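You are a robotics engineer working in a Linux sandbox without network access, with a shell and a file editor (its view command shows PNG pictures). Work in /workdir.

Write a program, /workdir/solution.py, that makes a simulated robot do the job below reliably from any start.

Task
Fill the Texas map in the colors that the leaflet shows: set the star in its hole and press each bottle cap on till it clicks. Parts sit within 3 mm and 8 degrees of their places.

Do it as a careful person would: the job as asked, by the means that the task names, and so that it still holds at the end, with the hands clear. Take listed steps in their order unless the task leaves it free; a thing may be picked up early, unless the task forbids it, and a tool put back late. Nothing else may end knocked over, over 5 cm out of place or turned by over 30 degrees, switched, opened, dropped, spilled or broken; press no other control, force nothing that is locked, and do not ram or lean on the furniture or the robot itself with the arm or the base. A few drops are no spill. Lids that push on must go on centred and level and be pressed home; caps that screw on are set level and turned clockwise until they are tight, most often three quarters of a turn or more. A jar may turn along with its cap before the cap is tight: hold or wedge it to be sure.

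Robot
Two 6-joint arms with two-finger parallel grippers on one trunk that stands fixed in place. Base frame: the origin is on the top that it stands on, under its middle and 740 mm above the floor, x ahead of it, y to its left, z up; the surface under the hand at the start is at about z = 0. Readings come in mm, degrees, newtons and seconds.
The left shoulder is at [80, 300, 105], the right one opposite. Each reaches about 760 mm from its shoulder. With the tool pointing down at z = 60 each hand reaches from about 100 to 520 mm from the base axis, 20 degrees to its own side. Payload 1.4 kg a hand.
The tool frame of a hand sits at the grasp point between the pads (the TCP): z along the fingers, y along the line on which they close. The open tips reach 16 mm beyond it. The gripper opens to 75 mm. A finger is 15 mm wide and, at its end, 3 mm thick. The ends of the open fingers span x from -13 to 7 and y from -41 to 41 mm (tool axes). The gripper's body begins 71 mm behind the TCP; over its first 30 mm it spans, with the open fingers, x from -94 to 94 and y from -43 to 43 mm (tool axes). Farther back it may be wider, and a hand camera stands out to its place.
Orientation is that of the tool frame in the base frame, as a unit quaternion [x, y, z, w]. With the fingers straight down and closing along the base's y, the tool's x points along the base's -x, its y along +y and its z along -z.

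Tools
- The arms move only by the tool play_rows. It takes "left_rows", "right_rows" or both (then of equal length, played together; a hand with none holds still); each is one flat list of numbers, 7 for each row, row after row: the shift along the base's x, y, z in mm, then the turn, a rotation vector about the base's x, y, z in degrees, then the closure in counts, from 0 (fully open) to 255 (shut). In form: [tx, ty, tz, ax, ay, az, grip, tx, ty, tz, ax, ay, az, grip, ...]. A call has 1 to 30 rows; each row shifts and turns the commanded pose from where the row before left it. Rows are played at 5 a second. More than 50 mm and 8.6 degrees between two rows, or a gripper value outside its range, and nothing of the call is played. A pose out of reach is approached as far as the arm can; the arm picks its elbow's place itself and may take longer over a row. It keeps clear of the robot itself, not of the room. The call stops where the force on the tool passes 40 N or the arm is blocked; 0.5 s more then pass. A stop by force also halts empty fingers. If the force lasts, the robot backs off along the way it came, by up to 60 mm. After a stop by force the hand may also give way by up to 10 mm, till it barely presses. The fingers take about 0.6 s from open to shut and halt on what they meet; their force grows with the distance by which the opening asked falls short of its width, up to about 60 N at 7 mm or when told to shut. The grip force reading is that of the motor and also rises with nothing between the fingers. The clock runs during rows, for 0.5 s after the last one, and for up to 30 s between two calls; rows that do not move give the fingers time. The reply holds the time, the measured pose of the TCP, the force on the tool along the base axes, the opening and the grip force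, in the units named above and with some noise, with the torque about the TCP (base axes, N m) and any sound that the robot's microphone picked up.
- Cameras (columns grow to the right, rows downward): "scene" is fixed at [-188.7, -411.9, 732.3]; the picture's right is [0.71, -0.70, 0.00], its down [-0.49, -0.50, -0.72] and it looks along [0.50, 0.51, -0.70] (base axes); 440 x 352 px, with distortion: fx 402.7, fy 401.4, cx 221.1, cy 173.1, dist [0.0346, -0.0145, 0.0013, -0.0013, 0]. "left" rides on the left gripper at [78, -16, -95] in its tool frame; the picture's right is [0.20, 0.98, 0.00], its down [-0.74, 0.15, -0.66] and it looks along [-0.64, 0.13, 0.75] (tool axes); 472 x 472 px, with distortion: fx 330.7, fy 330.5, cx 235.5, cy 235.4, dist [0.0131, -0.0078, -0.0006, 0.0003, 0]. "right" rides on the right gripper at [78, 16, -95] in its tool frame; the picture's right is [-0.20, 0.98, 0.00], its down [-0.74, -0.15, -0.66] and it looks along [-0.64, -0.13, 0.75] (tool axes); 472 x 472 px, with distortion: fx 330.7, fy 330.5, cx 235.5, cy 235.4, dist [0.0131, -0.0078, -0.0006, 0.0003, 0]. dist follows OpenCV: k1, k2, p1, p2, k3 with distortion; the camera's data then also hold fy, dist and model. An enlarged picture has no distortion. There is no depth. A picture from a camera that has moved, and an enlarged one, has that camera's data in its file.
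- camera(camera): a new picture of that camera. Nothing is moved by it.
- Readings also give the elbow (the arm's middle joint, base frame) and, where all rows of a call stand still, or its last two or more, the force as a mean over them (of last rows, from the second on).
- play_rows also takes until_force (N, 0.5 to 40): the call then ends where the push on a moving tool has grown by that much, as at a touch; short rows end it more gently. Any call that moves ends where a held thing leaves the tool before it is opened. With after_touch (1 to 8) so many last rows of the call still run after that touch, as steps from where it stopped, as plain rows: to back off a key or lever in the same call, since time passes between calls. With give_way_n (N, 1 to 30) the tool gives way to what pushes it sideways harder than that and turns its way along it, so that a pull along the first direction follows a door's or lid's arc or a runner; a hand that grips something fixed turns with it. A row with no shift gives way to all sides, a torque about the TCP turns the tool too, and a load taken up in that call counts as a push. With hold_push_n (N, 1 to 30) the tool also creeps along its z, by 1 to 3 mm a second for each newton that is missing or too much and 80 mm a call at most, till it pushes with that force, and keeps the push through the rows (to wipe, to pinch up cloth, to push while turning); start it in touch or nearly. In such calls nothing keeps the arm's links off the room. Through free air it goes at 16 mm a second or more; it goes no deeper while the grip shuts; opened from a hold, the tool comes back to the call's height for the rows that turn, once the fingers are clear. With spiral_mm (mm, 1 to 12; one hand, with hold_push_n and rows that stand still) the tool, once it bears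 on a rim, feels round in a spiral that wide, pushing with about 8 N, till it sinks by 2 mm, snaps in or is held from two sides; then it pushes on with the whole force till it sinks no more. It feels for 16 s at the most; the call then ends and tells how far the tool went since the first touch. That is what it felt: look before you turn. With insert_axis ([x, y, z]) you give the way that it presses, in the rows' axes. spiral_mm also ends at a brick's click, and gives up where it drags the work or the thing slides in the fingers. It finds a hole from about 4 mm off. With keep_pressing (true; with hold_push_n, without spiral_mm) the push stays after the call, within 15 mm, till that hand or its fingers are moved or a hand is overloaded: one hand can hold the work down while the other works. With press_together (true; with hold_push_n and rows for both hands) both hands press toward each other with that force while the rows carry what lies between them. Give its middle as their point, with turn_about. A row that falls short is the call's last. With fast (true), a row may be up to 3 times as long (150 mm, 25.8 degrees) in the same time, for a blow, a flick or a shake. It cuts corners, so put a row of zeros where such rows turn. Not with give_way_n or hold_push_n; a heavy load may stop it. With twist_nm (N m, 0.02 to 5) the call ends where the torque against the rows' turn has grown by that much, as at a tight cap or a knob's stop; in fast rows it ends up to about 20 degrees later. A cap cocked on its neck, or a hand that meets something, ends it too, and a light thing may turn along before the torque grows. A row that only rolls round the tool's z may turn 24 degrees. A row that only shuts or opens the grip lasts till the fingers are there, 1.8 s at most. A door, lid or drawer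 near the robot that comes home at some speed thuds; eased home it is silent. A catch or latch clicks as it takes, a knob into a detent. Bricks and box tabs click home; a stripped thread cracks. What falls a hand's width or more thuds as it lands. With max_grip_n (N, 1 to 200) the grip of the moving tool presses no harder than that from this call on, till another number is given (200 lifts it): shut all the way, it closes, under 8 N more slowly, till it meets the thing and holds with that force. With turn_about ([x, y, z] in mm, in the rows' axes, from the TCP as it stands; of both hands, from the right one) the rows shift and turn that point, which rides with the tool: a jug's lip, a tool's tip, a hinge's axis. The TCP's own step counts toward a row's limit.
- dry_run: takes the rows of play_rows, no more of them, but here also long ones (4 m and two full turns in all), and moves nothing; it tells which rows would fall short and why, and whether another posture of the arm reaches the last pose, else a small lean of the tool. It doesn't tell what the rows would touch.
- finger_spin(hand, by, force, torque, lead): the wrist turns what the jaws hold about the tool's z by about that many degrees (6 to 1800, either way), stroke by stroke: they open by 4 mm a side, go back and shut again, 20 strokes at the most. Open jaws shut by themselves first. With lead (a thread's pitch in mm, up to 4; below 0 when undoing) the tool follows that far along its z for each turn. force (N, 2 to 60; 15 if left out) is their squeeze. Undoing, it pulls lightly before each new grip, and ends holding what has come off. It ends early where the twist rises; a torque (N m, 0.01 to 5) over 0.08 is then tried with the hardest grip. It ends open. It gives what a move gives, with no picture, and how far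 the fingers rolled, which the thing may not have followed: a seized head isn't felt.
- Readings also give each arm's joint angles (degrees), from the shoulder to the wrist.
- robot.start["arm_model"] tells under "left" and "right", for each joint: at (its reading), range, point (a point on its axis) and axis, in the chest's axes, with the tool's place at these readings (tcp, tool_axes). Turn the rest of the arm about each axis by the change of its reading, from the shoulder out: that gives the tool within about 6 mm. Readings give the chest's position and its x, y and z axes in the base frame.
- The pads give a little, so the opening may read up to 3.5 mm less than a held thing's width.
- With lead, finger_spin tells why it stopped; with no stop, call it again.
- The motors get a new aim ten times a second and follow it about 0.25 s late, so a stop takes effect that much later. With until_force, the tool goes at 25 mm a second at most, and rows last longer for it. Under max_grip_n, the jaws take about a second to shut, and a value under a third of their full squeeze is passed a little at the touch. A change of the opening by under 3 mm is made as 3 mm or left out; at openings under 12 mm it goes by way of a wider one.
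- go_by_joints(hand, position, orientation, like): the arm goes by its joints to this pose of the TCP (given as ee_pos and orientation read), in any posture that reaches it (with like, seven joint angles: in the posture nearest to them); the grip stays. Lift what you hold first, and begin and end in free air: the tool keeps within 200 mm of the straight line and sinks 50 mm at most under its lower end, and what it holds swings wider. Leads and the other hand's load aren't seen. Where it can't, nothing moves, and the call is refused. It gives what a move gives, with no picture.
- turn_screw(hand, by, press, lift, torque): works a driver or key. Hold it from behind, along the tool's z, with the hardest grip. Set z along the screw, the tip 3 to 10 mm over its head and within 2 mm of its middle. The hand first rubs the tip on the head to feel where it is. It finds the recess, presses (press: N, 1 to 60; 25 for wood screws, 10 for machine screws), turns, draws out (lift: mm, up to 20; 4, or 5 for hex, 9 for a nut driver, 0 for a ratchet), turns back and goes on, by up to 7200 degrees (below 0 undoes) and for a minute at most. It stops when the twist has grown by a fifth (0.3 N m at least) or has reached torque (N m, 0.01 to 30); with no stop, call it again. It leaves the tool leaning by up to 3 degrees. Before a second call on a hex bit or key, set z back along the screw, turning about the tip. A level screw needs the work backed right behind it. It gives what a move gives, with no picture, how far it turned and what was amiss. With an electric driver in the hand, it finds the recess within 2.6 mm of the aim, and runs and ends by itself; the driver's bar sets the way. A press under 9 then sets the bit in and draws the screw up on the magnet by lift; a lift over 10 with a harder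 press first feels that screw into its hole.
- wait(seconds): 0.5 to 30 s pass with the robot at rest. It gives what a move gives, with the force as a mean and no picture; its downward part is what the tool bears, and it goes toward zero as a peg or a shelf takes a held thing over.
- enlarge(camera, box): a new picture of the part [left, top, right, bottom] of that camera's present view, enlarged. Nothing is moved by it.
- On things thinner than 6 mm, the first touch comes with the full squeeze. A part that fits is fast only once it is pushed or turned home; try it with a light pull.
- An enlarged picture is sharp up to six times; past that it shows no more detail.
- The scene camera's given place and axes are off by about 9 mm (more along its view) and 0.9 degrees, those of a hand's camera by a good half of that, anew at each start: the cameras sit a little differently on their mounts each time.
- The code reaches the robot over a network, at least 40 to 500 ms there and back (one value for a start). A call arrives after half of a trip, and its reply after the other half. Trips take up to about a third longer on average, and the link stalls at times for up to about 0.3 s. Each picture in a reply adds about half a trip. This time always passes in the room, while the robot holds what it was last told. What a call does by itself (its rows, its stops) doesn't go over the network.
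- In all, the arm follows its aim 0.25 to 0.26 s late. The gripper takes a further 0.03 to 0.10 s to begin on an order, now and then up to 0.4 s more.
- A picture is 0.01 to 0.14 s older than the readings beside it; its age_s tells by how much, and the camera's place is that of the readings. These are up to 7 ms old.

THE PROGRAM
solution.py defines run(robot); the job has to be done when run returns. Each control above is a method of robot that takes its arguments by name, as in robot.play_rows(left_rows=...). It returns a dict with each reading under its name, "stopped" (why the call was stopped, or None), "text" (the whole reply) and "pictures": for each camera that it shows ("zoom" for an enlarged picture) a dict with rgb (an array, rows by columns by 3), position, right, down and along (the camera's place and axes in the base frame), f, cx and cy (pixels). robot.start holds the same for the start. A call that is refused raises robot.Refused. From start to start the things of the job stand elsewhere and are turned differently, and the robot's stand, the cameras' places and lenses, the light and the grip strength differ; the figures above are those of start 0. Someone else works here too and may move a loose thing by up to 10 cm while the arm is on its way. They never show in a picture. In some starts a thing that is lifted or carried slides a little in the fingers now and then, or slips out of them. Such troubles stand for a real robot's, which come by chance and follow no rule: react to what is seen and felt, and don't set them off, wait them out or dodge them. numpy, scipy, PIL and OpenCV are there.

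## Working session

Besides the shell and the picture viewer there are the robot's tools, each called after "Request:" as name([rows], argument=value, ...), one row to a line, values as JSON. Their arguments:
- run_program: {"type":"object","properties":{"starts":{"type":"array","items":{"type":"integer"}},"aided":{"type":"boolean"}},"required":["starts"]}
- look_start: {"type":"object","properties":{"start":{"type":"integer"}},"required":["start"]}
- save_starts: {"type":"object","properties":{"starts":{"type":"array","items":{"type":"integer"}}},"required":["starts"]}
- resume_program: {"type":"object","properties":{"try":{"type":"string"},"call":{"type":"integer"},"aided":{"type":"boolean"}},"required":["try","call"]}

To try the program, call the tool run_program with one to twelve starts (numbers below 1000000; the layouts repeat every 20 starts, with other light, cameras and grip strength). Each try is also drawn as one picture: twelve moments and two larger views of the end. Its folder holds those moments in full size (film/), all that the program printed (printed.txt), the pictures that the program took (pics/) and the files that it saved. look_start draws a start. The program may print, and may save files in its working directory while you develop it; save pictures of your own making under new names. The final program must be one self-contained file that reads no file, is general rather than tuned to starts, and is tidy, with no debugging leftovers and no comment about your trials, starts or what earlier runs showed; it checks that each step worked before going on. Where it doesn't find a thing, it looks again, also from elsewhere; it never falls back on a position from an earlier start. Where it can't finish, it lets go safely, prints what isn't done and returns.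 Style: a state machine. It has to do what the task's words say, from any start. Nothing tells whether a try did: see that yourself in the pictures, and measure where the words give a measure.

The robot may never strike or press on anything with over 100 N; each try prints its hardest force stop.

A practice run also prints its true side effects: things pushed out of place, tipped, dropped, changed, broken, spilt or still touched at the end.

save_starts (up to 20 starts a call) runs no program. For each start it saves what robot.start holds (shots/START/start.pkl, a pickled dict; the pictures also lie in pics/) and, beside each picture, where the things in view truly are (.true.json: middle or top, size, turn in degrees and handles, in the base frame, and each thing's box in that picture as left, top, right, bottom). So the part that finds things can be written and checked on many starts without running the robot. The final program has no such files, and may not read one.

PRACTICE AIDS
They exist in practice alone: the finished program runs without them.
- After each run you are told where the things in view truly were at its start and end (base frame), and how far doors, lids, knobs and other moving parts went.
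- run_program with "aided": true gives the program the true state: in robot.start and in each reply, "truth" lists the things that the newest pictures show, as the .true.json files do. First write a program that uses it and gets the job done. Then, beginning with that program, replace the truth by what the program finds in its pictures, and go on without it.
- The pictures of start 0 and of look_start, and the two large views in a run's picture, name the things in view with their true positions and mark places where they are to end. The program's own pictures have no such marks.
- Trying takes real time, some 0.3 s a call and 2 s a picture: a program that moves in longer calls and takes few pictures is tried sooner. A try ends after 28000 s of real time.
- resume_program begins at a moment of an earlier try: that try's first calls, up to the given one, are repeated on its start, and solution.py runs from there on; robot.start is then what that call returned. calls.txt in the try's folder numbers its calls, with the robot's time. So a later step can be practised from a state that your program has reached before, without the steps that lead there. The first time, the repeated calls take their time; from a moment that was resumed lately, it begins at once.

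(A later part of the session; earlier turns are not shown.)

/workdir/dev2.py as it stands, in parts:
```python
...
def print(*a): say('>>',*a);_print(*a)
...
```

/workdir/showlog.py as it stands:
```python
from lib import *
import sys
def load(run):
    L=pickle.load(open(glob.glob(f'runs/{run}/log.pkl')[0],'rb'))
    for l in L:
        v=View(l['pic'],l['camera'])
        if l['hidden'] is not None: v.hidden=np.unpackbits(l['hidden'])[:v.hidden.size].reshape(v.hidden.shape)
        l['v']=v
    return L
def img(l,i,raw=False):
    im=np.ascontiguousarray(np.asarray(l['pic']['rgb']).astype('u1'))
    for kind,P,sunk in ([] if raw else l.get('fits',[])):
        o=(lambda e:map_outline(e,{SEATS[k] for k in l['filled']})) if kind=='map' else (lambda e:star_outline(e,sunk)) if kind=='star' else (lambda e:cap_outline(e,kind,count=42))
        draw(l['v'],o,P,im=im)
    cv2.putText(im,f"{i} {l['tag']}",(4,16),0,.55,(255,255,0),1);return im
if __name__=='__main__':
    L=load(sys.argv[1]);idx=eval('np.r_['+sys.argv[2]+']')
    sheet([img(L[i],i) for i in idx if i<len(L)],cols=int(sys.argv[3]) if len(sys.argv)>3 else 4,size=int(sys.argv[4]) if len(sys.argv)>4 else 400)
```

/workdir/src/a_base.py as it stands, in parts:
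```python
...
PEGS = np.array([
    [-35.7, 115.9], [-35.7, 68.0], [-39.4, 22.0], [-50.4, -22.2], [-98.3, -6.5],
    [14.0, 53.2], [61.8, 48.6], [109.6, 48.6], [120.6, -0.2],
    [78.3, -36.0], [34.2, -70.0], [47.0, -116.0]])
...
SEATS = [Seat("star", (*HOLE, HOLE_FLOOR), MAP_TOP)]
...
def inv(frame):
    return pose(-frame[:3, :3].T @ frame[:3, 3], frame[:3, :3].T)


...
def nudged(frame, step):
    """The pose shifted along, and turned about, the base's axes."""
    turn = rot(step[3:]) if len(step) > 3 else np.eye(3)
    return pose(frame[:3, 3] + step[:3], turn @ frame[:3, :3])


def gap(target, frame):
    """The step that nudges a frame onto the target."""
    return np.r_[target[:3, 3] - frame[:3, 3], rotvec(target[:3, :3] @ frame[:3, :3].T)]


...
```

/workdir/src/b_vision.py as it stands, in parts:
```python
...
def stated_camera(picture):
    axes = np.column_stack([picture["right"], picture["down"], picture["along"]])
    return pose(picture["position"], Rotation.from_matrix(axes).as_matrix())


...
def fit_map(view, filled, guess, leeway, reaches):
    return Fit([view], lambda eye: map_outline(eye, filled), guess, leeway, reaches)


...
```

```bash
cd /workdir; sed -n '100,130p;228,285p;345,375p' runs/015_start3/trace.txt | cut -c1-200; echo; sed -n '250,265p' runs/015_start13/trace.txt | cut -c1-200; echo; sed -n '250,290p' runs/015_start6/trace.txt | cut -c1-200
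```

```text
>> set: blue 3 of 13
choose #101 t=132 cpu=4 r 2 [339.9   2.3  54.7] lean 6 roll 4 load -1.3 w 41.5
approach #102 t=136 cpu=4 l 3 [260.6 441.5  99.1] lean 5 roll -0 load -0.1 w 74.9
   [39] zoom blue 1 1.00 91 [158.3 230.7  18.1] tilt 1.7 hand [ 1.4  1.2 37.2] -0.4 w 46.1
close_in #105 t=140 cpu=4 l 3 [160.3 229.5  55.3] lean -1 roll 35 load 1.0 w 46.1
   [40] zoom blue 1 0.98 97 [158.5 230.4  17.7] tilt 0.8 hand [-1.4  0.1  2.5] -0.5 w 46.1
   [41] zoom blue 1 1.00 98 [158.3 230.4  17.7] tilt 1.0 hand [-0.1 -0.4  0.5] -1.1 w 46.1
grasp #110 t=144 cpu=5 l 3 [158.2 230.8  18.2] lean 0 roll 35 load 0.7 w 46.1
carry #111 t=146 cpu=5 l 3 [158.7 230.4  17.6] lean 0 roll 35 load 1.0 w 29.0
       truth blue crown cap [170. 234.  57.] tilt 1
       truth blue crown cap [306.  13.  59.] tilt 2
align #113 t=151 cpu=5 l 3 [293.4   6.4  55.5] lean 0 roll -5 load -0.9 w 29.0
   [42] map NONE 0.15 26
>> setback in align: the map is not where it was
recover #114 t=151 cpu=5 l 3 [293.4   6.4  55.5] lean 0 roll -5 load -0.9 w 29.0
       truth blue crown cap [289.  -4. 127.] tilt 2
   [43] map 0.94 320 [-32.1   4.9   0.3  -0.4  -0.3   1.6] foot [ 22.8  17.7 124.1] load 1.2
carry #116 t=154 cpu=5 l 3 [277.5 -10.4 124.2] lean -0 roll -68 load 1.2 w 29.0
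       truth blue crown cap [272.  18.  59.] tilt 2
align #117 t=157 cpu=5 l 3 [261.1  13.1  55.3] lean -0 roll -1 load 0.4 w 29.0
   [44] map 0.91 170 [ 0.8  0.6 -0.6 -0.  -0.   0.3] foot [ 0.4 -0.1 56. ] load 0.4
   [45] zoom blue 1 1.00 68 [259.7  14.   56.1] tilt 1.7 hand [ 0.4  0.2 -0.5] -1.0 w 29.0
   [46] map 0.77 114 [-0.3 -0.3 -0.5 -0.   0.2  0.1] foot [-0.   1.6 38.5] load -0.9
   [47] zoom blue 1 1.00 69 [261.1  14.1  37.6] tilt 0.9 hand [ 0.1  0.3 -0.1] -0.4 w 29.0
   [48] map 0.78 119 [-0.3 -0.2 -0.4 -0.1  0.1  0.1] foot [ 0.5  0.  37.9] load -0.1
   [49] zoom blue 1 1.00 70 [258.8  14.   37.6] tilt 0.3 hand [ 0.2  0.2 -0.2] -0.6 w 29.0
press_cap #127 t=162 cpu=5 l 3 [258.7  13.7  37.4] lean 0 roll -0 load -0.1 w 29.0
   [50] map 0.79 116 [-0.5 -0.2 -0.8 -0.1  0.   0.1] foot [ 0.1 -0.2 32.5] load 2.1
     #130 heard: snap
       truth blue crown cap [272.  19.  34.] tilt 0
check #133 t=169 cpu=5 l 3 [258.   14.6  54.3] lean 0 roll -0 load -1.5 w 41.0
   [95] map 0.86 172 [ 0.3 -0.4 -0.  -0.1 -0.   0.1] foot  load -1.8
   [96] zoom white 1 1.00 98 [287.6 -40.9  32.1] tilt 0.6 hand [ 3.6  0.4 21.6] -7.0 w 41.3
>> set: white 8 of 13
choose #241 t=267 cpu=7 l 6 [288.3 -41.9  53.9] lean 6 roll 2 load -1.8 w 41.3
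approach #242 t=272 cpu=7 r 8 [ 261.3 -441.3   99. ] lean 5 roll 0 load 1.4 w 41.5
   [97] zoom white 1 0.92 72 [ 184.4 -260.2   14.5] tilt 169.0 hand [ 3.4  0.3 40.6] -2.6 w 45.6
   [97] zoom white 11 0.97 88 [ 182.5 -260.2   16.2] tilt 169.7 hand [ 5.3 -0.1 38.9] -9.9 w 45.6
   [98] zoom white 1 0.85 74 [ 184.5 -260.6   14. ] tilt 167.7 hand [ 4.8  1.9 41. ] -3.3 w 45.6
   [98] zoom white 11 0.96 92 [ 182.4 -260.3   16.4] tilt 171.1 hand [ 6.9  1.5 38.5] -8.5 w 45.6
   [99] zoom white 1 1.00 88 [ 182.2 -260.4   16.9] tilt 171.2 hand [ 6.7  3.2 40.2] -8.7 w 45.6
>> setback in approach: there is no grip for the cap
recover #249 t=278 cpu=7 r 8 [ 187.7 -265.6   57.1] lean -0 roll -33 load -1.6 w 45.6
take_stock #249 t=278 cpu=7 r 8 [ 187.7 -265.6   57.1] lean -0 roll -33 load -1.6 w 45.6
choose #249 t=278 cpu=7 r 8 [ 187.7 -265.6   57.1] lean -0 roll -33 load -1.6 w 45.6
approach #249 t=278 cpu=7 r 8 [ 187.7 -265.6   57.1] lean -0 roll -33 load -1.6 w 45.6
   [100] zoom white 1 1.00 99 [ 230.  -365.6   17.9] tilt 1.0 hand [-3.3  0.3 37.7] -5.1 w 45.6
close_in #251 t=280 cpu=7 r 8 [ 225.4 -361.7   55.2] lean 4 roll -16 load -1.7 w 45.6
   [101] zoom white 1 1.00 99 [ 230.2 -365.7   17.4] tilt 0.8 hand [1.2 1.  3.8] -5.6 w 45.6
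   [102] zoom white 1 1.00 100 [ 230.2 -365.9   17.2] tilt 0.8 hand [ 0.2  0.2 -0.1] -5.4 w 45.6
grasp #256 t=284 cpu=7 r 8 [ 230.2 -366.2   17.2] lean 5 roll -15 load -0.5 w 45.6
carry #257 t=286 cpu=7 r 8 [ 230.6 -365.7   17. ] lean 5 roll -15 load 1.0 w 29.0
       truth white crown cap [ 222. -355.   58.] tilt 1
       truth white crown cap [ 265. -125.   54.] tilt 1
align #259 t=290 cpu=7 r 8 [ 282.  -137.1   55. ] lean 5 roll 5 load -0.7 w 29.0
   [103] map 0.95 170 [36.5 -5.8 -1.4 -0.3  0.2 -2.1] foot [ -4.9 -32.7  56.2] load -0.7
   [104] zoom white 1 1.00 77 [ 281.5 -137.4   51.8] tilt 0.3 hand [1.1 0.1 3.2] -5.1 w 29.0
>> setback in align: the cap is not over its seat
recover #261 t=290 cpu=8 r 8 [ 282.2 -136.9   55.2] lean 5 roll 5 load -0.7 w 29.0
       truth white crown cap [240. -31. 114.] tilt 4
   [105] map 0.98 286 [-0.9 -1.1  0.1 -0.2 -0.   0.1] foot [-98.3 -58.9 112.4] load -2.0
carry #263 t=293 cpu=8 r 8 [260.4 -42.8 115.8] lean 0 roll 0 load -2.0 w 29.0
       truth white crown cap [ 299. -131.   56.] tilt 0
align #264 t=295 cpu=8 r 8 [ 315.8 -143.6   56.8] lean 5 roll -4 load 0.4 w 29.0
   [106] map 0.90 198 [-0.3  1.1 -1.3 -0.2 -0.1  0.2] foot [ 1.2  0.4 54.3] load 0.4
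   [107] zoom white 1 1.00 76 [ 315.7 -144.    53.4] tilt 0.3 hand [0.9 0.  3.4] -5.0 w 29.0
   [108] map 0.88 151 [-0.7  0.9 -1.4 -0.2  0.2  0.1] foot [ 0.4  0.2 37.4] load 1.5
   [109] zoom white 1 1.00 76 [ 315.4 -142.8   36.3] tilt 0.2 hand [0.9 0.  3.4] -5.0 w 29.0
press_cap #270 t=297 cpu=8 r 8 [ 316.  -142.5   39.8] lean 5 roll -4 load 1.5 w 29.0
   [110] map 0.88 141 [-0.7  0.2 -1.6 -0.3  0.2  0.1] foot [ 0.3 -0.2 33. ] load 5.4
     #273 heard: snap
       truth white crown cap [ 298. -130.   34.] tilt 0
check #276 t=304 cpu=8 r 8 [ 315.8 -142.8   52.5] lean 5 roll -4 load -1.1 w 41.0
   [111] map 0.77 158 [ 0.3 -0.2 -1.  -0.2  0.  -0. ] foot  load -1.1
   [112] zoom white 1 1.00 97 [ 315.4 -143.    31.6] tilt 0.5 hand [ 2.4  0.1 20.9] -5.5 w 41.0
>> set: white 9 of 13
choose #278 t=304 cpu=8 r 8 [ 315.9 -142.8   52.6] lean 5 roll -4 load -1.1 w 41.0
approach #278 t=304 cpu=8 r 9 [ 315.9 -142.8   52.6] lean 5 roll -4 load -1.1 w 41.0
   [113] zoom white 1 0.99 87 [ 183.3 -260.5   17.4] tilt 170.8 hand [ 6.4  2.7 40.5] -8.7 w 46.1
   [114] zoom white 1 0.99 88 [ 183.7 -260.8   17.5] tilt 170.6 hand [ 5.9  2.8 41. ] -9.3 w 46.1
   [115] zoom white 1 0.99 91 [ 183.7 -260.8   17.5] tilt 170.8 hand [ 5.9  2.8 41. ] -9.1 w 46.1
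>> setback in approach: there is no grip for the cap
recover #285 t=310 cpu=8 r 9 [ 188.5 -265.3   58.5] lean -0 roll -33 load -0.1 w 46.1
take_stock #285 t=310 cpu=8 r 9 [ 188.5 -265.3   58.5] lean -0 roll -33 load -0.1 w 46.1
choose #285 t=310 cpu=8 r 9 [ 188.5 -265.3   58.5] lean -0 roll -33 load -0.1 w 46.1
approach #285 t=310 cpu=8 r 9 [ 188.5 -265.3   58.5] lean -0 roll -33 load -0.1 w 46.1
   [116] zoom white 1 0.99 89 [ 183.5 -260.1   17.4] tilt 170.6 hand [ 5.9  3.  40.4] -9.3 w 46.1
   [117] zoom white 1 1.00 90 [ 183.5 -260.8   17.4] tilt 170.7 hand [ 6.7  2.8 40.9] -9.1 w 46.1
   [118] zoom white 1 1.00 88 [ 183.4 -260.9   17.4] tilt 170.5 hand [ 6.7  2.8 41. ] -9.3 w 46.1
approach #339 t=353 cpu=9 l 11 [260.3 441.1 101.2] lean 5 roll -0 load -1.0 w 41.3
   [141] zoom red 1 1.00 86 [155.3 283.3  19.2] tilt 2.7 hand [-1.2  2.5 36.1] 5.0 w 45.4
close_in #342 t=357 cpu=9 l 11 [159.2 282.   55.2] lean -7 roll 34 load 1.1 w 45.4
   [142] zoom red 1 0.99 94 [155.3 283.3  18.8] tilt 1.7 hand [-1.1  1.   3.8] 4.9 w 45.4
   [143] zoom red 1 1.00 95 [155.2 283.3  18.8] tilt 1.6 hand [-0.8 -0.3 -0.1] 5.0 w 45.4
grasp #347 t=361 cpu=9 l 11 [154.3 283.2  18.8] lean -6 roll 34 load -2.7 w 45.4
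carry #348 t=363 cpu=9 l 11 [155.  282.8  18.6] lean -6 roll 34 load -0.3 w 29.3
       truth red crown cap [170. 285.  56.] tilt 1
       truth red crown cap [215. -59.  57.] tilt 2
align #350 t=368 cpu=9 l 11 [198.6 -63.2  55.4] lean -6 roll 1 load -1.0 w 29.3
   [144] map 0.96 190 [-37.8   6.4   1.3  -0.1   0.    1.5] foot [ 4.5 35.5 54.3] load -1.0
   [145] zoom red 1 0.98 63 [199.5 -64.5  54.7] tilt 3.1 hand [-1.   0.4  0.5] 6.0 w 29.3
>> setback in align: the cap is not over its seat
recover #352 t=368 cpu=10 l 11 [198.8 -63.7  55.3] lean -6 roll 1 load -1.0 w 29.3
       truth red crown cap [233.  -3. 126.] tilt 6
   [146] map 0.98 362 [ 1.4 -0.3  0.3  0.1 -0.   0.3] foot [-50.9  54.5 122.5] load 1.8
carry #354 t=370 cpu=10 l 11 [219.5  -8.7 123.3] lean -0 roll 1 load 1.8 w 29.3
       truth red crown cap [182. -54.  58.] tilt 1
align #355 t=372 cpu=10 l 11 [165.1 -58.9  57.1] lean -6 roll -5 load 1.2 w 29.3
   [147] map 0.96 171 [-1.4 -0.7  1.5 -0.   0.1 -0. ] foot [-0.1  2.5 54.9] load 1.2
   [148] zoom red 1 0.95 63 [165.7 -59.9  56.8] tilt 1.4 hand [-0.8  0.3  0.1] 4.9 w 29.3
   [149] map 0.95 145 [-1.9 -0.7  1.7  0.2  0.1 -0.2] foot [ 0.6  1.3 38.1] load -0.5
   [150] zoom red 1 0.98 64 [163.8 -61.   39.8] tilt 0.2 hand [-0.8  0.3  0.1] 4.7 w 29.3
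   [151] map 0.94 144 [-1.5 -0.8  1.6  0.   0.1 -0.1] foot [-0.9 -0.5 37.6] load -0.9
   [152] zoom red 1 0.97 63 [162.  -59.9  39.4] tilt 0.4 hand [-0.6  0.3 -0.1] 4.7 w 29.3
press_cap #365 t=376 cpu=10 l 11 [161.6 -59.3  39.4] lean -5 roll -4 load -0.9 w 29.3
   [153] map 0.92 133 [-1.  -0.4  1.4  0.2  0.1 -0.1] foot [-0.3 -0.2 32.9] load 1.6
     #368 heard: snap
       truth red crown cap [180. -55.  34.] tilt 0
check #371 t=383 cpu=10 l 11 [162.4 -60.1  54.5] lean -4 roll -5 load -0.9 w 41.3
   [154] map 0.88 183 [-0.7 -0.7  1.7 -0.  -0.  -0.1] foot  load -0.9

check #290 t=342 cpu=7 r 6 [277.3 -35.   53.4] lean 6 roll -4 load -1.7 w 41.5
   [114] map 0.89 239 [-0.3  0.3 -0.   0.   0.1  0.1] foot  load -1.7
   [115] zoom white 1 1.00 97 [276.6 -35.9  32.1] tilt 0.6 hand [ 3.5  0.5 21. ] -6.9 w 41.5
>> set: white 9 of 13
choose #292 t=342 cpu=7 r 6 [277.4 -35.   53.4] lean 6 roll -4 load -1.7 w 41.5
approach #292 t=342 cpu=7 r 7 [277.4 -35.   53.4] lean 6 roll -4 load -1.7 w 41.5
   [116] zoom white 1 1.00 98 [ 327.3 -303.1    1.4] tilt 9.0 hand [ 2.7  3.7 52.4] -13.4 w 45.5
   [117] zoom white 1 0.87 84 [ 322.4 -303.5    3.5] tilt 11.1 hand [ 0.9  1.3 53.7] -7.0 w 45.5
   [117] zoom white 11 0.95 89 [ 322.7 -303.5    4.9] tilt 174.1 hand [ 0.7  1.3 52.2] 1.8 w 45.5
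   [118] zoom white 1 1.00 83 [ 317.4 -302.    15.4] tilt 173.7 hand [ 8.9 -6.9 38.6] -6.1 w 45.5
>> setback in approach: there is no grip for the cap
recover #299 t=350 cpu=8 r 7 [ 326.3 -295.3   54.1] lean 0 roll -2 load 0.2 w 45.5
take_stock #299 t=350 cpu=8 r 7 [ 326.3 -295.3   54.1] lean 0 roll -2 load 0.2 w 45.5
choose #299 t=350 cpu=8 r 7 [ 326.3 -295.3   54.1] lean 0 roll -2 load 0.2 w 45.5
approach #299 t=350 cpu=8 r 7 [ 326.3 -295.3   54.1] lean 0 roll -2 load 0.2 w 45.5
   [119] zoom white 1 1.00 88 [ 317.5 -302.2   15.2] tilt 171.8 hand [ 5.  -9.1 40.2] -7.9 w 45.5

   [112] zoom white 1 1.00 99 [ 212.5 -255.6   17.8] tilt 1.1 hand [-0.2  0.6  4.3] -5.7 w 45.7
   [113] zoom white 1 1.00 99 [ 212.3 -255.5   17.9] tilt 1.0 hand [ 0.6 -0.2 -0.1] -5.9 w 45.7
grasp #284 t=318 cpu=7 r 6 [ 212.9 -255.3   17.8] lean 5 roll -17 load -0.1 w 45.7
carry #285 t=320 cpu=7 r 6 [ 213.4 -254.5   18.1] lean 5 roll -16 load 0.5 w 29.0
       truth white crown cap [ 220. -249.   57.] tilt 2
       truth white crown cap [250.   1.  57.] tilt 2
align #287 t=325 cpu=7 r 6 [249.   -0.3  55.3] lean 5 roll -4 load 0.1 w 29.0
   [114] map 0.91 197 [-0.5  0.2  0.5  0.2  0.1 -0. ] foot [ 0.1  1.2 54.4] load 0.1
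   [115] zoom white 1 0.93 67 [248.2  -1.2  55.4] tilt 1.7 hand [ 1.   0.1 -0.3] -5.8 w 29.0
   [116] map 0.93 173 [-0.8  0.8  1.   0.2 -0.1 -0. ] foot [-1.3 -0.2 35.9] load 1.1
   [117] zoom white 1 1.00 73 [249.6  -2.9  37. ] tilt 0.4 hand [ 1.2  0.1 -0.5] -6.0 w 29.0
   [118] map 0.92 177 [-0.6  0.7  0.8  0.2 -0.   0. ] foot [-0.1 -0.  37.2] load -1.3
   [119] zoom white 1 0.99 73 [249.4  -1.6  38. ] tilt 0.3 hand [ 1.2  0.1 -0.5] -6.0 w 29.0
press_cap #296 t=329 cpu=7 r 6 [250.3  -0.7  37.6] lean 6 roll -3 load -1.3 w 29.0
   [120] map 0.93 175 [-0.7  0.4  0.5  0.2 -0.   0. ] foot [ 0.3 -0.2 34.7] load 1.2
>> setback in press_cap: the cap did not go over its peg
recover #299 t=333 cpu=7 r 6 [251.4  -0.   38.3] lean 6 roll -3 load -1.4 w 29.0
       truth white crown cap [284. -21. 125.] tilt 5
   [121] map 0.94 297 [ 0.  -2.6 -0.2 -0.   0.1  0.2] foot [-21.6 -31.6 122.9] load -3.7
carry #302 t=336 cpu=7 r 6 [282.1 -25.4 122.2] lean 0 roll -2 load -3.7 w 29.0
align #303 t=338 cpu=7 r 6 [248.7  -2.2  53.8] lean 6 roll -3 load 1.1 w 29.0
   [122] map 0.90 196 [ 0.4  0.   0.9  0.1 -0.1 -0.1] foot [-0.2  1.5 53.3] load 1.1
   [123] zoom white 1 0.96 70 [247.9  -3.1  54. ] tilt 0.2 hand [ 1.1  0.1 -0.4] -5.9 w 29.0
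   [124] map 0.92 181 [-0.3  0.5  0.4  0.2 -0.1 -0. ] foot [-0.6 -0.  38.3] load 1.0
   [125] zoom white 1 0.99 73 [248.6  -3.4  38.8] tilt 0.3 hand [ 1.2  0.1 -0.5] -6.0 w 29.0
press_cap #309 t=341 cpu=7 r 6 [249.4  -2.4  38.4] lean 6 roll -3 load 1.0 w 29.0
   [126] map 0.92 167 [ 0.2  0.1  0.4  0.2  0.  -0.2] foot [-0.4 -0.2 33.1] load 0.8
     #312 heard: snap
       truth white crown cap [252.   0.  34.] tilt 0
check #315 t=348 cpu=7 r 6 [248.5  -3.4  53.8] lean 6 roll -3 load -0.8 w 41.0
   [127] map 0.83 191 [-0.2  0.5  0.7  0.2  0.1  0.1] foot  load -0.8
   [128] zoom white 1 1.00 98 [248.4  -3.1  32.9] tilt 0.4 hand [ 1.9  0.8 20.8] -6.5 w 41.0
>> set: white 10 of 13
choose #317 t=348 cpu=7 r 6 [248.4  -3.5  53.8] lean 6 roll -3 load -0.8 w 41.0
approach #317 t=348 cpu=7 r 11 [248.4  -3.5  53.8] lean 6 roll -3 load -0.8 w 41.0
   [129] zoom red 1 1.00 95 [ 206.3 -361.6   16.8] tilt 1.4 hand [ 4.7 -4.4 37.9] -4.8 w 46.1
close_in #320 t=354 cpu=7 r 11 [ 210.8 -358.7   54.8] lean 4 roll -15 load 1.0 w 46.1
   [130] zoom red 1 1.00 99 [ 206.4 -361.    16.2] tilt 1.6 hand [-0.2 -0.6  2.9] -5.4 w 46.1
   [131] zoom red 1 0.99 98 [ 206.5 -361.3   16.1] tilt 1.5 hand [-0.  -0.2 -0.4] -6.0 w 46.1
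grasp #325 t=358 cpu=7 r 11 [ 206.6 -361.2   15.7] lean 5 roll -13 load 0.3 w 46.1
carry #326 t=361 cpu=8 r 11 [ 206.7 -360.9   15.7] lean 5 roll -13 load -0.5 w 29.3
```

```bash
cd /workdir; ls runs/015_start2; sed -n 295,308p runs/015_start2/calls.txt | cut -c1-300; python3 showlog.py 015_start2 72,73,74,121,122,123,124,87 4 400
```

```text
calls.txt
film
film.png
log.pkl
pics
printed.txt
solution.py
trace.txt
295 443.7 s enlarge
296 445.2 s play_rows
297 446.5 s play_rows
298 446.9 s enlarge
299 449.1 s play_rows
300 451.0 s play_rows
301 454.4 s play_rows
302 454.8 s camera
303 457.4 s play_rows
304 457.9 s camera
305 460.3 s play_rows
306 460.7 s camera
307 461.4 s enlarge
308 463.4 s play_rows
```

View /workdir/v/a.png

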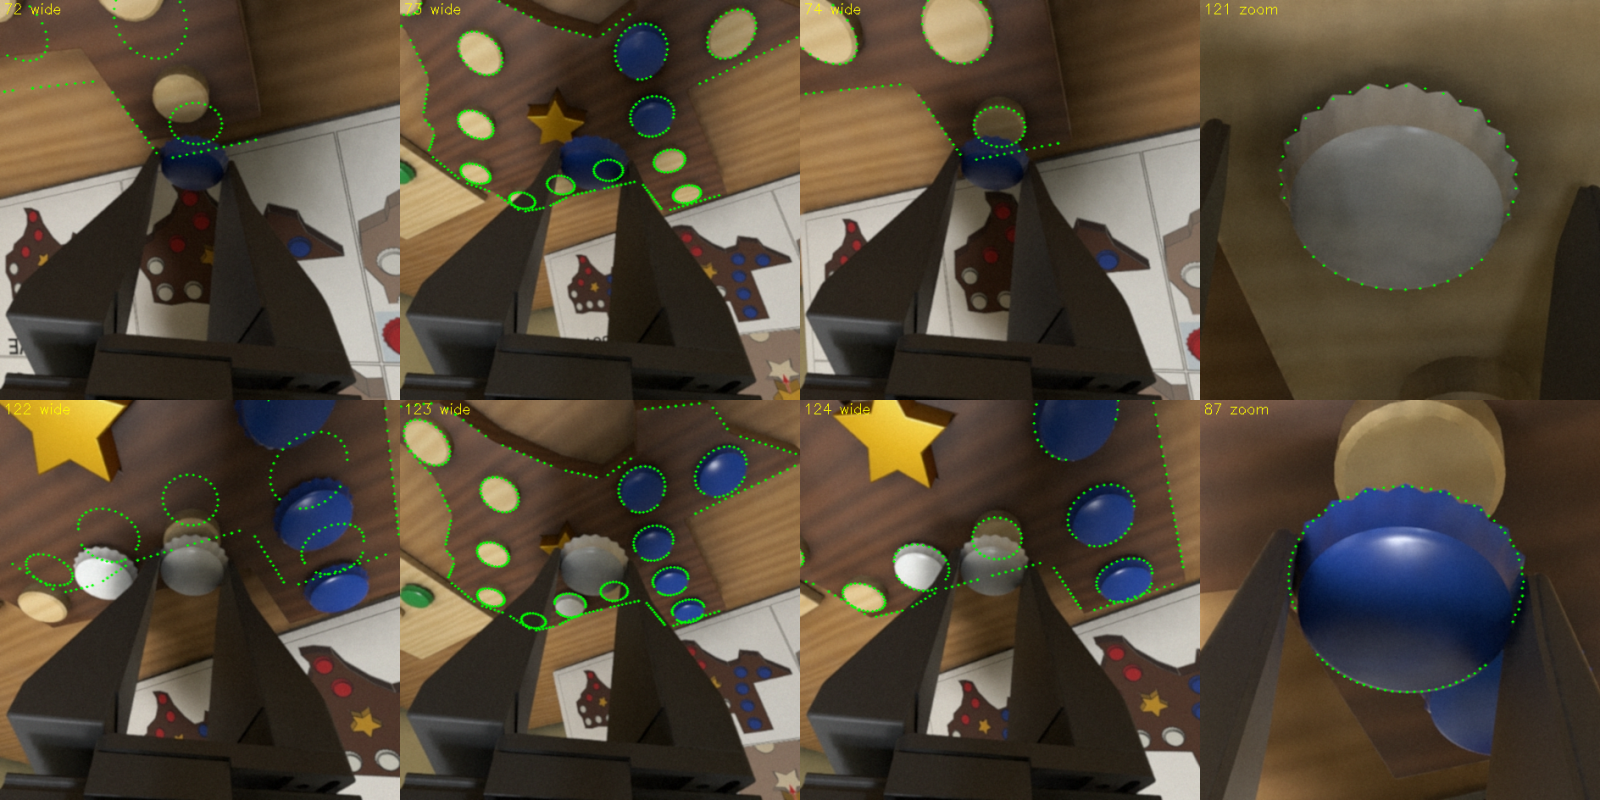

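```bash
cd /workdir; cat > t16.py <<'EOF'
from showlog import *
L=load('015_start2')
prev=None
for i in [108,110,112,114,116,117,119,121,122,123,124,126,128]:
    l=L[i];S=stated_camera(l['pic']);C=l['camera']
    print(i,l['call'],l['tag'],'stated',S[:3,3],'est-stated',gap(C,S),l['pic'].get('age_s'))
EOF
python3 t16.py; ls runs/015_start2/pics | sed -n '1,400p' | grep -E '^(29[89]|30[0-6])'; grep -n "#30[01]" runs/015_start2/trace.txt
```

```text
108 265 zoom stated [217.  267.4 103.4] est-stated [-1.59  1.15  2.16  0.97  4.3   1.24] 0.033
110 272 wide stated [319.   -8.3 142.5] est-stated [-3.63  0.54 -0.37  3.75  2.38  1.32] 0.029
112 276 wide stated [320.4 -10.3 124.6] est-stated [-4.29  0.21 -0.91  3.64  2.34  1.34] 0.048
114 280 wide stated [319.5  -8.6 123.1] est-stated [-4.03  0.   -0.6   3.6   2.38  1.4 ] 0.034
116 283 wide stated [319.2  -8.4 117.9] est-stated [-3.91  0.09 -1.    3.7   2.37  1.29] 0.04
117 289 wide stated [320.9  -9.4 138. ] est-stated [-4.21  0.05 -0.69  3.58  2.42  1.39] 0.052
119 293 zoom stated [181.2 251.7 151.6] est-stated [-0.92  0.1   3.72  2.49  3.82  1.18] 0.052
121 298 zoom stated [179.6 249.3 115.1] est-stated [-1.19  0.38  3.29  2.38  3.71  1.18] 0.032
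122 302 wide stated [345.5  22.2 148.5] est-stated [-4.22 -0.63  2.58  3.45  2.29  1.25] 0.053
123 304 wide stated [236.2  82.6 211.6] est-stated [-2.12 -0.18  1.42  3.77  2.26  1.21] 0.03
124 306 wide stated [333.2  29.7 156.8] est-stated [-2.61  0.13 -1.1   3.74  2.5   0.91] 0.053
126 310 wide stated [339.6  32.9 133.2] est-stated [-2.94 -0.46 -0.51  3.65  2.46  0.98] 0.049
128 314 wide stated [337.6  32.9 134.6] est-stated [-2.71 -0.25 -0.24  3.73  2.56  0.95] 0.031
299_zoom.json
299_zoom.png
301_zoom.json
301_zoom.png
304_zoom.json
304_zoom.png
268:align #301 t=454 cpu=9 l 6 [410.3 -30.3  57.4] lean 9 roll -2 load -3.4 w 29.5
```

```bash
cd /workdir; cat > t16.py <<'EOF'
from showlog import *
L=load('015_start2')
for i in [122,124,126]:
    l=L[i];v=l['v'];filled={SEATS[k] for k in l['filled']}
    best=None
    for d in itertools.product((-12,0,12),(-12,0,12),(0,12)):
        f=fit_map(v,filled,nudged(l['guess'],np.array(d,float)),[15,15,15,4,4,4],(8,6,5,4,3,2,1,.7))
        if best is None or f.count>best.count: best=f
    H=inv(best.pose)@l['pinch']
    print(i,best.share,best.count,gap(best.pose,l['guess']),'pinch in map',H[:3,3]-np.r_[PEGS[5],0],'lean',np.degrees(np.arcsin(-H[2,0])),'est lean',np.degrees(np.arcsin(-l['pinch'][2,0])))
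print(L[122]['pic'].keys())
EOF
python3 t16.py; ls runs/015_start2/pics | wc -l;  ls runs/015_start2/pics | sed -n 1,30p | tr '\n' ' '
```

```text
122 0.9217877094972067 165 [ 9.04 -8.48 14.51 -2.12 -2.2   0.07] pinch in map [ 3.37  6.39 39.96] lean 5.780888285602591 est lean 8.836602417000023
124 0.9689119170984456 187 [ 1.27 -0.68 -0.41  0.08 -0.02  0.14] pinch in map [-0.39 -3.44 57.67] lean 5.606977610598675 est lean 5.5634714502140765
126 0.8827160493827161 143 [ 0.53 -0.46  0.09 -0.31 -0.27  0.12] pinch in map [ 0.31  0.23 33.56] lean 5.286848063400142 est lean 5.695642282407439
dict_keys(['position', 'right', 'down', 'along', 'f', 'cx', 'cy', 'fy', 'dist', 'model', 'age_s', 'rgb'])
390
000_left.json 000_left.png 000_right.json 000_right.png 000_scene.json 000_scene.png 001_scene.json 001_scene.png 005_left.json 005_left.png 007_left.json 007_left.png 011_right.json 011_right.png 014_right.json 014_right.png 017_scene.json 017_scene.png 020_right.json 020_right.png 023_right.json 023_right.png 025_right.json 025_right.png 030_left.json 030_left.png 033_left.json 033_left.png 038_zoom.json 038_zoom.png 
```

```bash
cd /workdir; cp solution.py /tmp/sol_dev.py; cat > solution.py <<'EOF'
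def run(robot):
    def show(r):
        print(r['clock'],r['left_ee_pos'],r['left_joint angles'],r['left_contact_force'],[t['centre'] for t in r.get('truth',[]) if t['name'].startswith('white') and t['centre'][2]>36])
    print('\n'.join(l for l in robot.start['text'].split('\n') if not l.startswith(('right_','chest','truth')))[:900])
    show(robot.start)
    for i in range(4): show(robot.camera(camera='left'))
    for i in range(3): show(robot.wait(seconds=0.5));show(robot.camera(camera='left'))
EOF
```

```text
(no output)
```

Request:
resume_program(try="015_start2", call=301, aided=true)

```text
start 2: the program crashed; ended at 455 s after 1 calls; force stops 0; side effects: cm white is still touched; picture: runs/016_start2/film.png
truly, at the start (base frame, mm): texas map board middle [362.0, 3.0, 17.0], turned -92.0 degrees; lone star middle [376.0, -253.0, 22.0], turned -90.0 degrees; red crown cap middle [270.0, 335.0, 20.0], turned -90.0 degrees; blue crown cap middle [270.0, 283.0, 20.0], turned -90.0 degrees; white crown cap middle [270.0, 231.0, 20.0], turned -90.0 degrees; blue crown cap middle [322.0, 335.0, 20.0], turned -90.0 degrees; white crown cap middle [322.0, 283.0, 20.0], turned -90.0 degrees; blue crown cap middle [322.0, 231.0, 20.0], turned -90.0 degrees; red crown cap middle [374.0, 283.0, 20.0], turned -90.0 degrees; white crown cap middle [270.0, -201.0, 20.0], turned -90.0 degrees; blue crown cap middle [270.0, -253.0, 20.0], turned -90.0 degrees; red crown cap middle [270.0, -305.0, 20.0], turned -90.0 degrees; blue crown cap middle [322.0, -253.0, 20.0], turned -90.0 degrees; white crown cap middle [322.0, -305.0, 20.0], turned -90.0 degrees; green crown cap middle [374.0, 335.0, 20.0], turned -90.0 degrees; left peg board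 middle [322.0, 283.0, 10.0], turned -90.0 degrees
truly, at the end (base frame, mm): texas map board middle [362.0, 3.0, 17.0], turned -92.0 degrees; lone star middle [354.0, -19.0, 29.0], turned -20.0 degrees; red crown cap middle [270.0, 335.0, 20.0], turned -90.0 degrees; blue crown cap middle [479.0, 34.0, 34.0], turned -134.0 degrees; white crown cap middle [427.0, -22.0, 53.0], turned -111.0 degrees; blue crown cap middle [360.0, 101.0, 34.0], turned -135.0 degrees; white crown cap middle [408.0, -61.0, 34.0], turned -135.0 degrees; blue crown cap middle [431.0, 36.0, 34.0], turned -112.0 degrees; red crown cap middle [374.0, 283.0, 20.0], turned -90.0 degrees; white crown cap middle [270.0, -201.0, 20.0], turned -90.0 degrees; blue crown cap middle [386.0, 41.0, 34.0], turned -3.0 degrees; red crown cap middle [270.0, -305.0, 20.0], turned -90.0 degrees; blue crown cap middle [342.0, 54.0, 34.0], turned -51.0 degrees; white crown cap middle [322.0, -305.0, 20.0], turned -90.0 degrees; cap map leaflet middle [637.0, 4.0, 133.0], turned -89.0 degrees; green crown cap middle [322.0, -201.0, 20.0], turned -90.0 degrees
clock: 454.4
left_ee_pos: [423.9, -36.2, 77.3]
left_orientation: [0.39, 0.914, -0.046, 0.105]
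left_contact_force: [-8.6, 8.1, -4.1]
left_torque: [-0.34, -0.39, -0.04]
left_width: 29.5
left_grasp_force: 33.2
left_joint angles: [42.7, 57.3, 0.0, 29.4, 80.0, 89.1, -3.4]
left_elbow: [238.0, 136.1, 247.7]
left joints allow a turn about the tool's z of: [110.0, -120.0]
454.4 [423.9, -36.2, 77.3] [42.7, 57.3, 0.0, 29.4, 80.0, 89.1, -3.4] [-8.6, 8.1, -4.1] [[418.0, -15.0, 43.0]]
Traceback (most recent call last):
  File "solution.py", line 6, in run
    for i in range(4): show(robot.camera(camera='left'))
                       ~~~~^^^^^^^^^^^^^^^^^^^^^^^^^^^^^
  File "solution.py", line 3, in show
    print(r['clock'],r['left_ee_pos'],r['left_joint angles'],r['left_contact_force'],[t['centre'] for t in r.get('truth',[]) if t['name'].startswith('white') and t['centre'][2]>36])
          ~^^^^^^^^^
KeyError: 'clock'
```

```bash
cd /workdir; cat > solution.py <<'EOF'
def run(robot):
    def show(r):
        print(r['clock'],r['left_ee_pos'],r['left_joint angles'],r['left_contact_force'],[t['centre'] for t in r.get('truth',[]) if t['name'].startswith('white') and t['centre'][2]>36])
    show(robot.start)
    for i in range(12): show(robot.wait(seconds=0.5))
    for i in range(4):
        print(robot.camera(camera='left')['pictures']['left']['position'])
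    for i in range(3): show(robot.play_rows(left_rows=[0,0,2,0,0,0,255]*3))
EOF
```

```text
(no output)
```

Request:
resume_program(try="015_start2", call=301, aided=true)

```text
start 2: the program ran to its end; ended at 479 s after 19 calls; force stops 0; side effects: cm white is still touched; picture: runs/017_start2/film.png
truly, at the start (base frame, mm): texas map board middle [362.0, 3.0, 17.0], turned -92.0 degrees; lone star middle [376.0, -253.0, 22.0], turned -90.0 degrees; red crown cap middle [270.0, 335.0, 20.0], turned -90.0 degrees; blue crown cap middle [270.0, 283.0, 20.0], turned -90.0 degrees; white crown cap middle [270.0, 231.0, 20.0], turned -90.0 degrees; blue crown cap middle [322.0, 335.0, 20.0], turned -90.0 degrees; white crown cap middle [322.0, 283.0, 20.0], turned -90.0 degrees; blue crown cap middle [322.0, 231.0, 20.0], turned -90.0 degrees; red crown cap middle [374.0, 283.0, 20.0], turned -90.0 degrees; white crown cap middle [270.0, -201.0, 20.0], turned -90.0 degrees; blue crown cap middle [270.0, -253.0, 20.0], turned -90.0 degrees; red crown cap middle [270.0, -305.0, 20.0], turned -90.0 degrees; blue crown cap middle [322.0, -253.0, 20.0], turned -90.0 degrees; white crown cap middle [322.0, -305.0, 20.0], turned -90.0 degrees; green crown cap middle [374.0, 335.0, 20.0], turned -90.0 degrees; left peg board middle [322.0, 283.0, 10.0], turned -90.0 degrees
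truly, at the end (base frame, mm): texas map board middle [362.0, 3.0, 17.0], turned -92.0 degrees; lone star middle [354.0, -19.0, 29.0], turned -20.0 degrees; red crown cap middle [270.0, 335.0, 20.0], turned -90.0 degrees; blue crown cap middle [479.0, 34.0, 34.0], turned -134.0 degrees; white crown cap middle [446.0, -39.0, 73.0], turned -111.0 degrees; blue crown cap middle [360.0, 101.0, 34.0], turned -135.0 degrees; white crown cap middle [408.0, -61.0, 34.0], turned -135.0 degrees; blue crown cap middle [431.0, 36.0, 34.0], turned -112.0 degrees; red crown cap middle [374.0, 283.0, 20.0], turned -90.0 degrees; white crown cap middle [270.0, -201.0, 20.0], turned -90.0 degrees; blue crown cap middle [386.0, 41.0, 34.0], turned -3.0 degrees; red crown cap middle [270.0, -305.0, 20.0], turned -90.0 degrees; blue crown cap middle [342.0, 54.0, 34.0], turned -51.0 degrees; white crown cap middle [322.0, -305.0, 20.0], turned -90.0 degrees; cap map leaflet middle [637.0, 4.0, 133.0], turned -89.0 degrees; green crown cap middle [322.0, -201.0, 20.0], turned -90.0 degrees
454.4 [423.9, -36.2, 77.3] [42.7, 57.3, 0.0, 29.4, 80.0, 89.1, -3.4] [-8.6, 8.1, -4.1] [[418.0, -15.0, 43.0]]
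455.8 [424.7, -36.5, 75.0] [42.7, 57.5, 0.0, 29.6, 79.7, 89.0, -3.4] [-6.7, 6.3, -4.7] [[428.0, -24.0, 56.0]]
457.2 [424.7, -36.5, 75.1] [42.7, 57.5, 0.0, 29.6, 79.7, 89.0, -3.4] [-6.2, 4.7, -4.2] [[428.0, -24.0, 56.0]]
458.6 [424.8, -36.6, 75.1] [42.7, 57.5, 0.0, 29.6, 79.7, 89.0, -3.4] [-4.4, 4.7, -4.4] [[428.0, -24.0, 57.0]]
460.1 [424.8, -36.6, 75.1] [42.7, 57.5, 0.0, 29.6, 79.7, 89.0, -3.4] [-4.4, 3.3, -3.9] [[428.0, -24.0, 57.0]]
461.5 [424.8, -36.6, 75.2] [42.7, 57.5, 0.0, 29.6, 79.7, 89.0, -3.4] [-4.1, 4.7, -3.6] [[428.0, -24.0, 57.0]]
462.9 [424.9, -36.6, 75.2] [42.7, 57.5, 0.0, 29.5, 79.7, 89.0, -3.4] [-4.1, 3.1, -2.9] [[428.0, -24.0, 57.0]]
464.3 [424.9, -36.7, 75.2] [42.7, 57.5, 0.0, 29.5, 79.7, 89.0, -3.4] [-4.1, 3.1, -3.1] [[428.0, -24.0, 57.0]]
465.7 [424.9, -36.7, 75.2] [42.7, 57.5, 0.0, 29.5, 79.7, 89.0, -3.4] [-3.7, 3.1, -2.1] [[428.0, -24.0, 57.0]]
467.1 [424.9, -36.7, 75.3] [42.7, 57.5, 0.0, 29.5, 79.7, 89.0, -3.4] [-2.4, 3.3, -1.9] [[428.0, -24.0, 57.0]]
468.6 [424.9, -36.7, 75.3] [42.7, 57.5, 0.0, 29.5, 79.7, 89.0, -3.4] [-2.8, 2.9, -2.7] [[429.0, -24.0, 57.0]]
470.1 [424.9, -36.7, 75.3] [42.7, 57.6, 0.0, 29.5, 79.7, 89.0, -3.4] [-3.1, 2.5, -2.9] [[429.0, -24.0, 57.0]]
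471.4 [425.0, -36.7, 75.3] [42.7, 57.6, 0.0, 29.5, 79.7, 89.0, -3.4] [-3.4, 1.9, -2.9] [[429.0, -24.0, 57.0]]
[346.2  21.6 149.4]
[346.2  21.6 149.4]
[346.2  21.6 149.4]
[346.2  21.6 149.4]
475.3 [435.5, -47.9, 79.9] [42.8, 58.9, 0.0, 26.0, 78.4, 89.0, -3.4] [-2.3, 1.5, -4.9] [[439.0, -33.0, 59.0]]
476.8 [446.0, -58.7, 88.9] [42.9, 59.9, 0.0, 22.6, 76.9, 89.0, -3.4] [-3.2, 3.1, -5.2] [[449.0, -42.0, 66.0]]
478.4 [441.7, -54.8, 95.1] [42.9, 58.5, 0.0, 23.7, 77.6, 89.0, -3.4] [-3.4, 3.6, -4.9] [[446.0, -39.0, 73.0]]
```

```bash
cd /workdir; cat > solution.py <<'EOF'
import numpy as np
def run(robot):
    def show(r):
        q=r['left_joint angles']
        print(r['clock'],r['left_ee_pos'],q,'lean %.1f'%(180-q[1]-q[3]-q[4]),r['left_contact_force'],r['left_torque'],[t['centre'] for t in r.get('truth',[]) if t['name'].startswith('white') and t['centre'][2]>36],r['stopped'])
    show(robot.start)
    print(robot.start['arm_model']['left']['range'] if 'arm_model' in robot.start else None)
    for i in range(4): show(robot.play_rows(left_rows=[0,0,0,0,0,0,255]*3))
    for i in range(6): show(robot.play_rows(left_rows=[0,0,2,0,0,0,255]*3))
    for i in range(3): show(robot.play_rows(left_rows=[0,0,0,0,0,0,255]*3))
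    for i in range(4): show(robot.play_rows(left_rows=[0,0,-2,0,0,0,255]*3))
EOF
```

```text
(no output)
```

Request:
resume_program(try="015_start2", call=301, aided=true)

```text
start 2: the program ran to its end; ended at 480 s after 17 calls; force stops 0; side effects: cm white is still touched; picture: runs/018_start2/film.png
truly, at the start (base frame, mm): texas map board middle [362.0, 3.0, 17.0], turned -92.0 degrees; lone star middle [376.0, -253.0, 22.0], turned -90.0 degrees; red crown cap middle [270.0, 335.0, 20.0], turned -90.0 degrees; blue crown cap middle [270.0, 283.0, 20.0], turned -90.0 degrees; white crown cap middle [270.0, 231.0, 20.0], turned -90.0 degrees; blue crown cap middle [322.0, 335.0, 20.0], turned -90.0 degrees; white crown cap middle [322.0, 283.0, 20.0], turned -90.0 degrees; blue crown cap middle [322.0, 231.0, 20.0], turned -90.0 degrees; red crown cap middle [374.0, 283.0, 20.0], turned -90.0 degrees; white crown cap middle [270.0, -201.0, 20.0], turned -90.0 degrees; blue crown cap middle [270.0, -253.0, 20.0], turned -90.0 degrees; red crown cap middle [270.0, -305.0, 20.0], turned -90.0 degrees; blue crown cap middle [322.0, -253.0, 20.0], turned -90.0 degrees; white crown cap middle [322.0, -305.0, 20.0], turned -90.0 degrees; green crown cap middle [374.0, 335.0, 20.0], turned -90.0 degrees; left peg board middle [322.0, 283.0, 10.0], turned -90.0 degrees
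truly, at the end (base frame, mm): texas map board middle [362.0, 3.0, 17.0], turned -92.0 degrees; lone star middle [354.0, -19.0, 29.0], turned -20.0 degrees; red crown cap middle [270.0, 335.0, 20.0], turned -90.0 degrees; white crown cap middle [411.0, -9.0, 59.0], turned -111.0 degrees; blue crown cap middle [360.0, 101.0, 34.0], turned -135.0 degrees; white crown cap middle [408.0, -61.0, 34.0], turned -135.0 degrees; blue crown cap middle [431.0, 36.0, 34.0], turned -112.0 degrees; red crown cap middle [374.0, 283.0, 20.0], turned -90.0 degrees; white crown cap middle [270.0, -201.0, 20.0], turned -90.0 degrees; blue crown cap middle [386.0, 41.0, 34.0], turned -3.0 degrees; red crown cap middle [270.0, -305.0, 20.0], turned -90.0 degrees; blue crown cap middle [342.0, 54.0, 34.0], turned -51.0 degrees; white crown cap middle [322.0, -305.0, 20.0], turned -90.0 degrees; right peg board middle [322.0, -253.0, 10.0], turned -90.0 degrees; green crown cap middle [322.0, -201.0, 20.0], turned -90.0 degrees; cap map leaflet middle [637.0, 4.0, 133.0], turned -89.0 degrees
118.0, 118.0]]
455.9 [424.7, -36.5, 75.0] [42.7, 57.5, 0.0, 29.6, 79.7, 89.0, -3.4] lean 13.2 [-6.7, 6.3, -4.7] [-0.36, -0.41, 0.0] [[428.0, -24.0, 56.0]] None
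457.4 [424.7, -36.5, 75.1] [42.7, 57.5, 0.0, 29.6, 79.7, 89.0, -3.4] lean 13.2 [-6.1, 4.6, -4.2] [-0.38, -0.47, 0.0] [[428.0, -24.0, 56.0]] None
458.9 [424.8, -36.6, 75.1] [42.7, 57.5, 0.0, 29.6, 79.7, 89.0, -3.4] lean 13.2 [-4.3, 4.6, -4.4] [-0.37, -0.42, -0.01] [[428.0, -24.0, 57.0]] None
460.5 [424.8, -36.6, 75.2] [42.7, 57.5, 0.0, 29.6, 79.7, 89.0, -3.4] lean 13.2 [-4.3, 3.2, -3.9] [-0.36, -0.41, -0.02] [[428.0, -24.0, 57.0]] None
462.0 [437.3, -48.8, 80.9] [42.7, 59.1, 0.0, 25.5, 78.2, 89.0, -3.4] lean 17.2 [-0.3, -0.2, -5.0] [-0.81, -0.86, 0.0] [[441.0, -34.0, 59.0]] None
463.5 [448.9, -60.4, 86.7] [42.8, 60.4, 0.0, 22.2, 76.3, 89.0, -3.4] lean 21.1 [-18.8, 17.2, -15.6] [-1.34, -1.43, -0.03] [[451.0, -44.0, 63.0]] None
465.0 [442.1, -55.1, 92.8] [42.9, 58.8, 0.0, 23.6, 77.6, 89.0, -3.4] lean 20.0 [3.6, -2.8, -3.9] [-1.0, -1.1, -0.04] [[446.0, -39.0, 70.0]] None
466.5 [446.1, -58.0, 97.8] [42.8, 58.9, 0.0, 22.5, 77.1, 89.0, -3.4] lean 21.5 [0.6, -0.3, -4.7] [-1.23, -1.32, -0.03] [[450.0, -42.0, 75.0]] None
467.7 [446.1, -58.0, 97.8] [42.8, 58.9, 0.0, 22.5, 77.1, 89.0, -3.4] lean 21.5 [-1.1, -0.3, -4.3] [-1.22, -1.34, 0.02] [[450.0, -42.0, 74.0]] None
469.2 [437.9, -51.2, 101.5] [42.8, 57.1, 0.0, 24.8, 78.3, 89.0, -3.4] lean 19.8 [3.2, -1.7, -3.6] [-0.99, -1.09, -0.04] [[442.0, -37.0, 79.0]] None
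470.8 [437.8, -51.2, 101.3] [42.8, 57.1, 0.0, 24.8, 78.3, 89.0, -3.4] lean 19.8 [2.2, -1.4, -3.7] [-0.99, -1.05, -0.01] [[442.0, -37.0, 79.0]] None
472.3 [437.8, -51.2, 101.4] [42.8, 57.1, 0.0, 24.8, 78.3, 89.0, -3.4] lean 19.8 [2.5, -1.2, -4.2] [-0.98, -1.1, 0.0] [[442.0, -37.0, 79.0]] None
473.8 [437.8, -51.1, 101.4] [42.8, 57.1, 0.0, 24.8, 78.3, 89.0, -3.4] lean 19.8 [1.0, -1.6, -3.4] [-1.02, -1.06, 0.01] [[442.0, -37.0, 79.0]] None
475.3 [430.1, -43.6, 97.3] [42.8, 56.1, 0.0, 27.3, 79.3, 89.0, -3.4] lean 17.3 [-6.8, 7.2, -5.9] [-0.76, -0.83, 0.0] [[435.0, -30.0, 77.0]] None
476.9 [418.5, -32.4, 89.0] [42.8, 54.9, 0.0, 31.2, 80.5, 89.0, -3.4] lean 13.4 [7.0, -6.6, 0.2] [-0.29, -0.29, -0.03] [[423.0, -19.0, 70.0]] None
478.4 [407.9, -24.5, 82.2] [43.0, 53.6, 0.0, 35.3, 80.9, 89.0, -3.3] lean 10.2 [10.6, -7.8, 2.3] [0.03, 0.06, -0.05] [[412.0, -10.0, 65.0]] None
480.0 [407.9, -23.7, 77.1] [42.9, 52.6, 0.0, 38.3, 78.9, 89.0, -3.3] lean 10.2 [7.8, -6.7, 1.7] [0.03, 0.08, 0.0] [[412.0, -10.0, 60.0]] None
```

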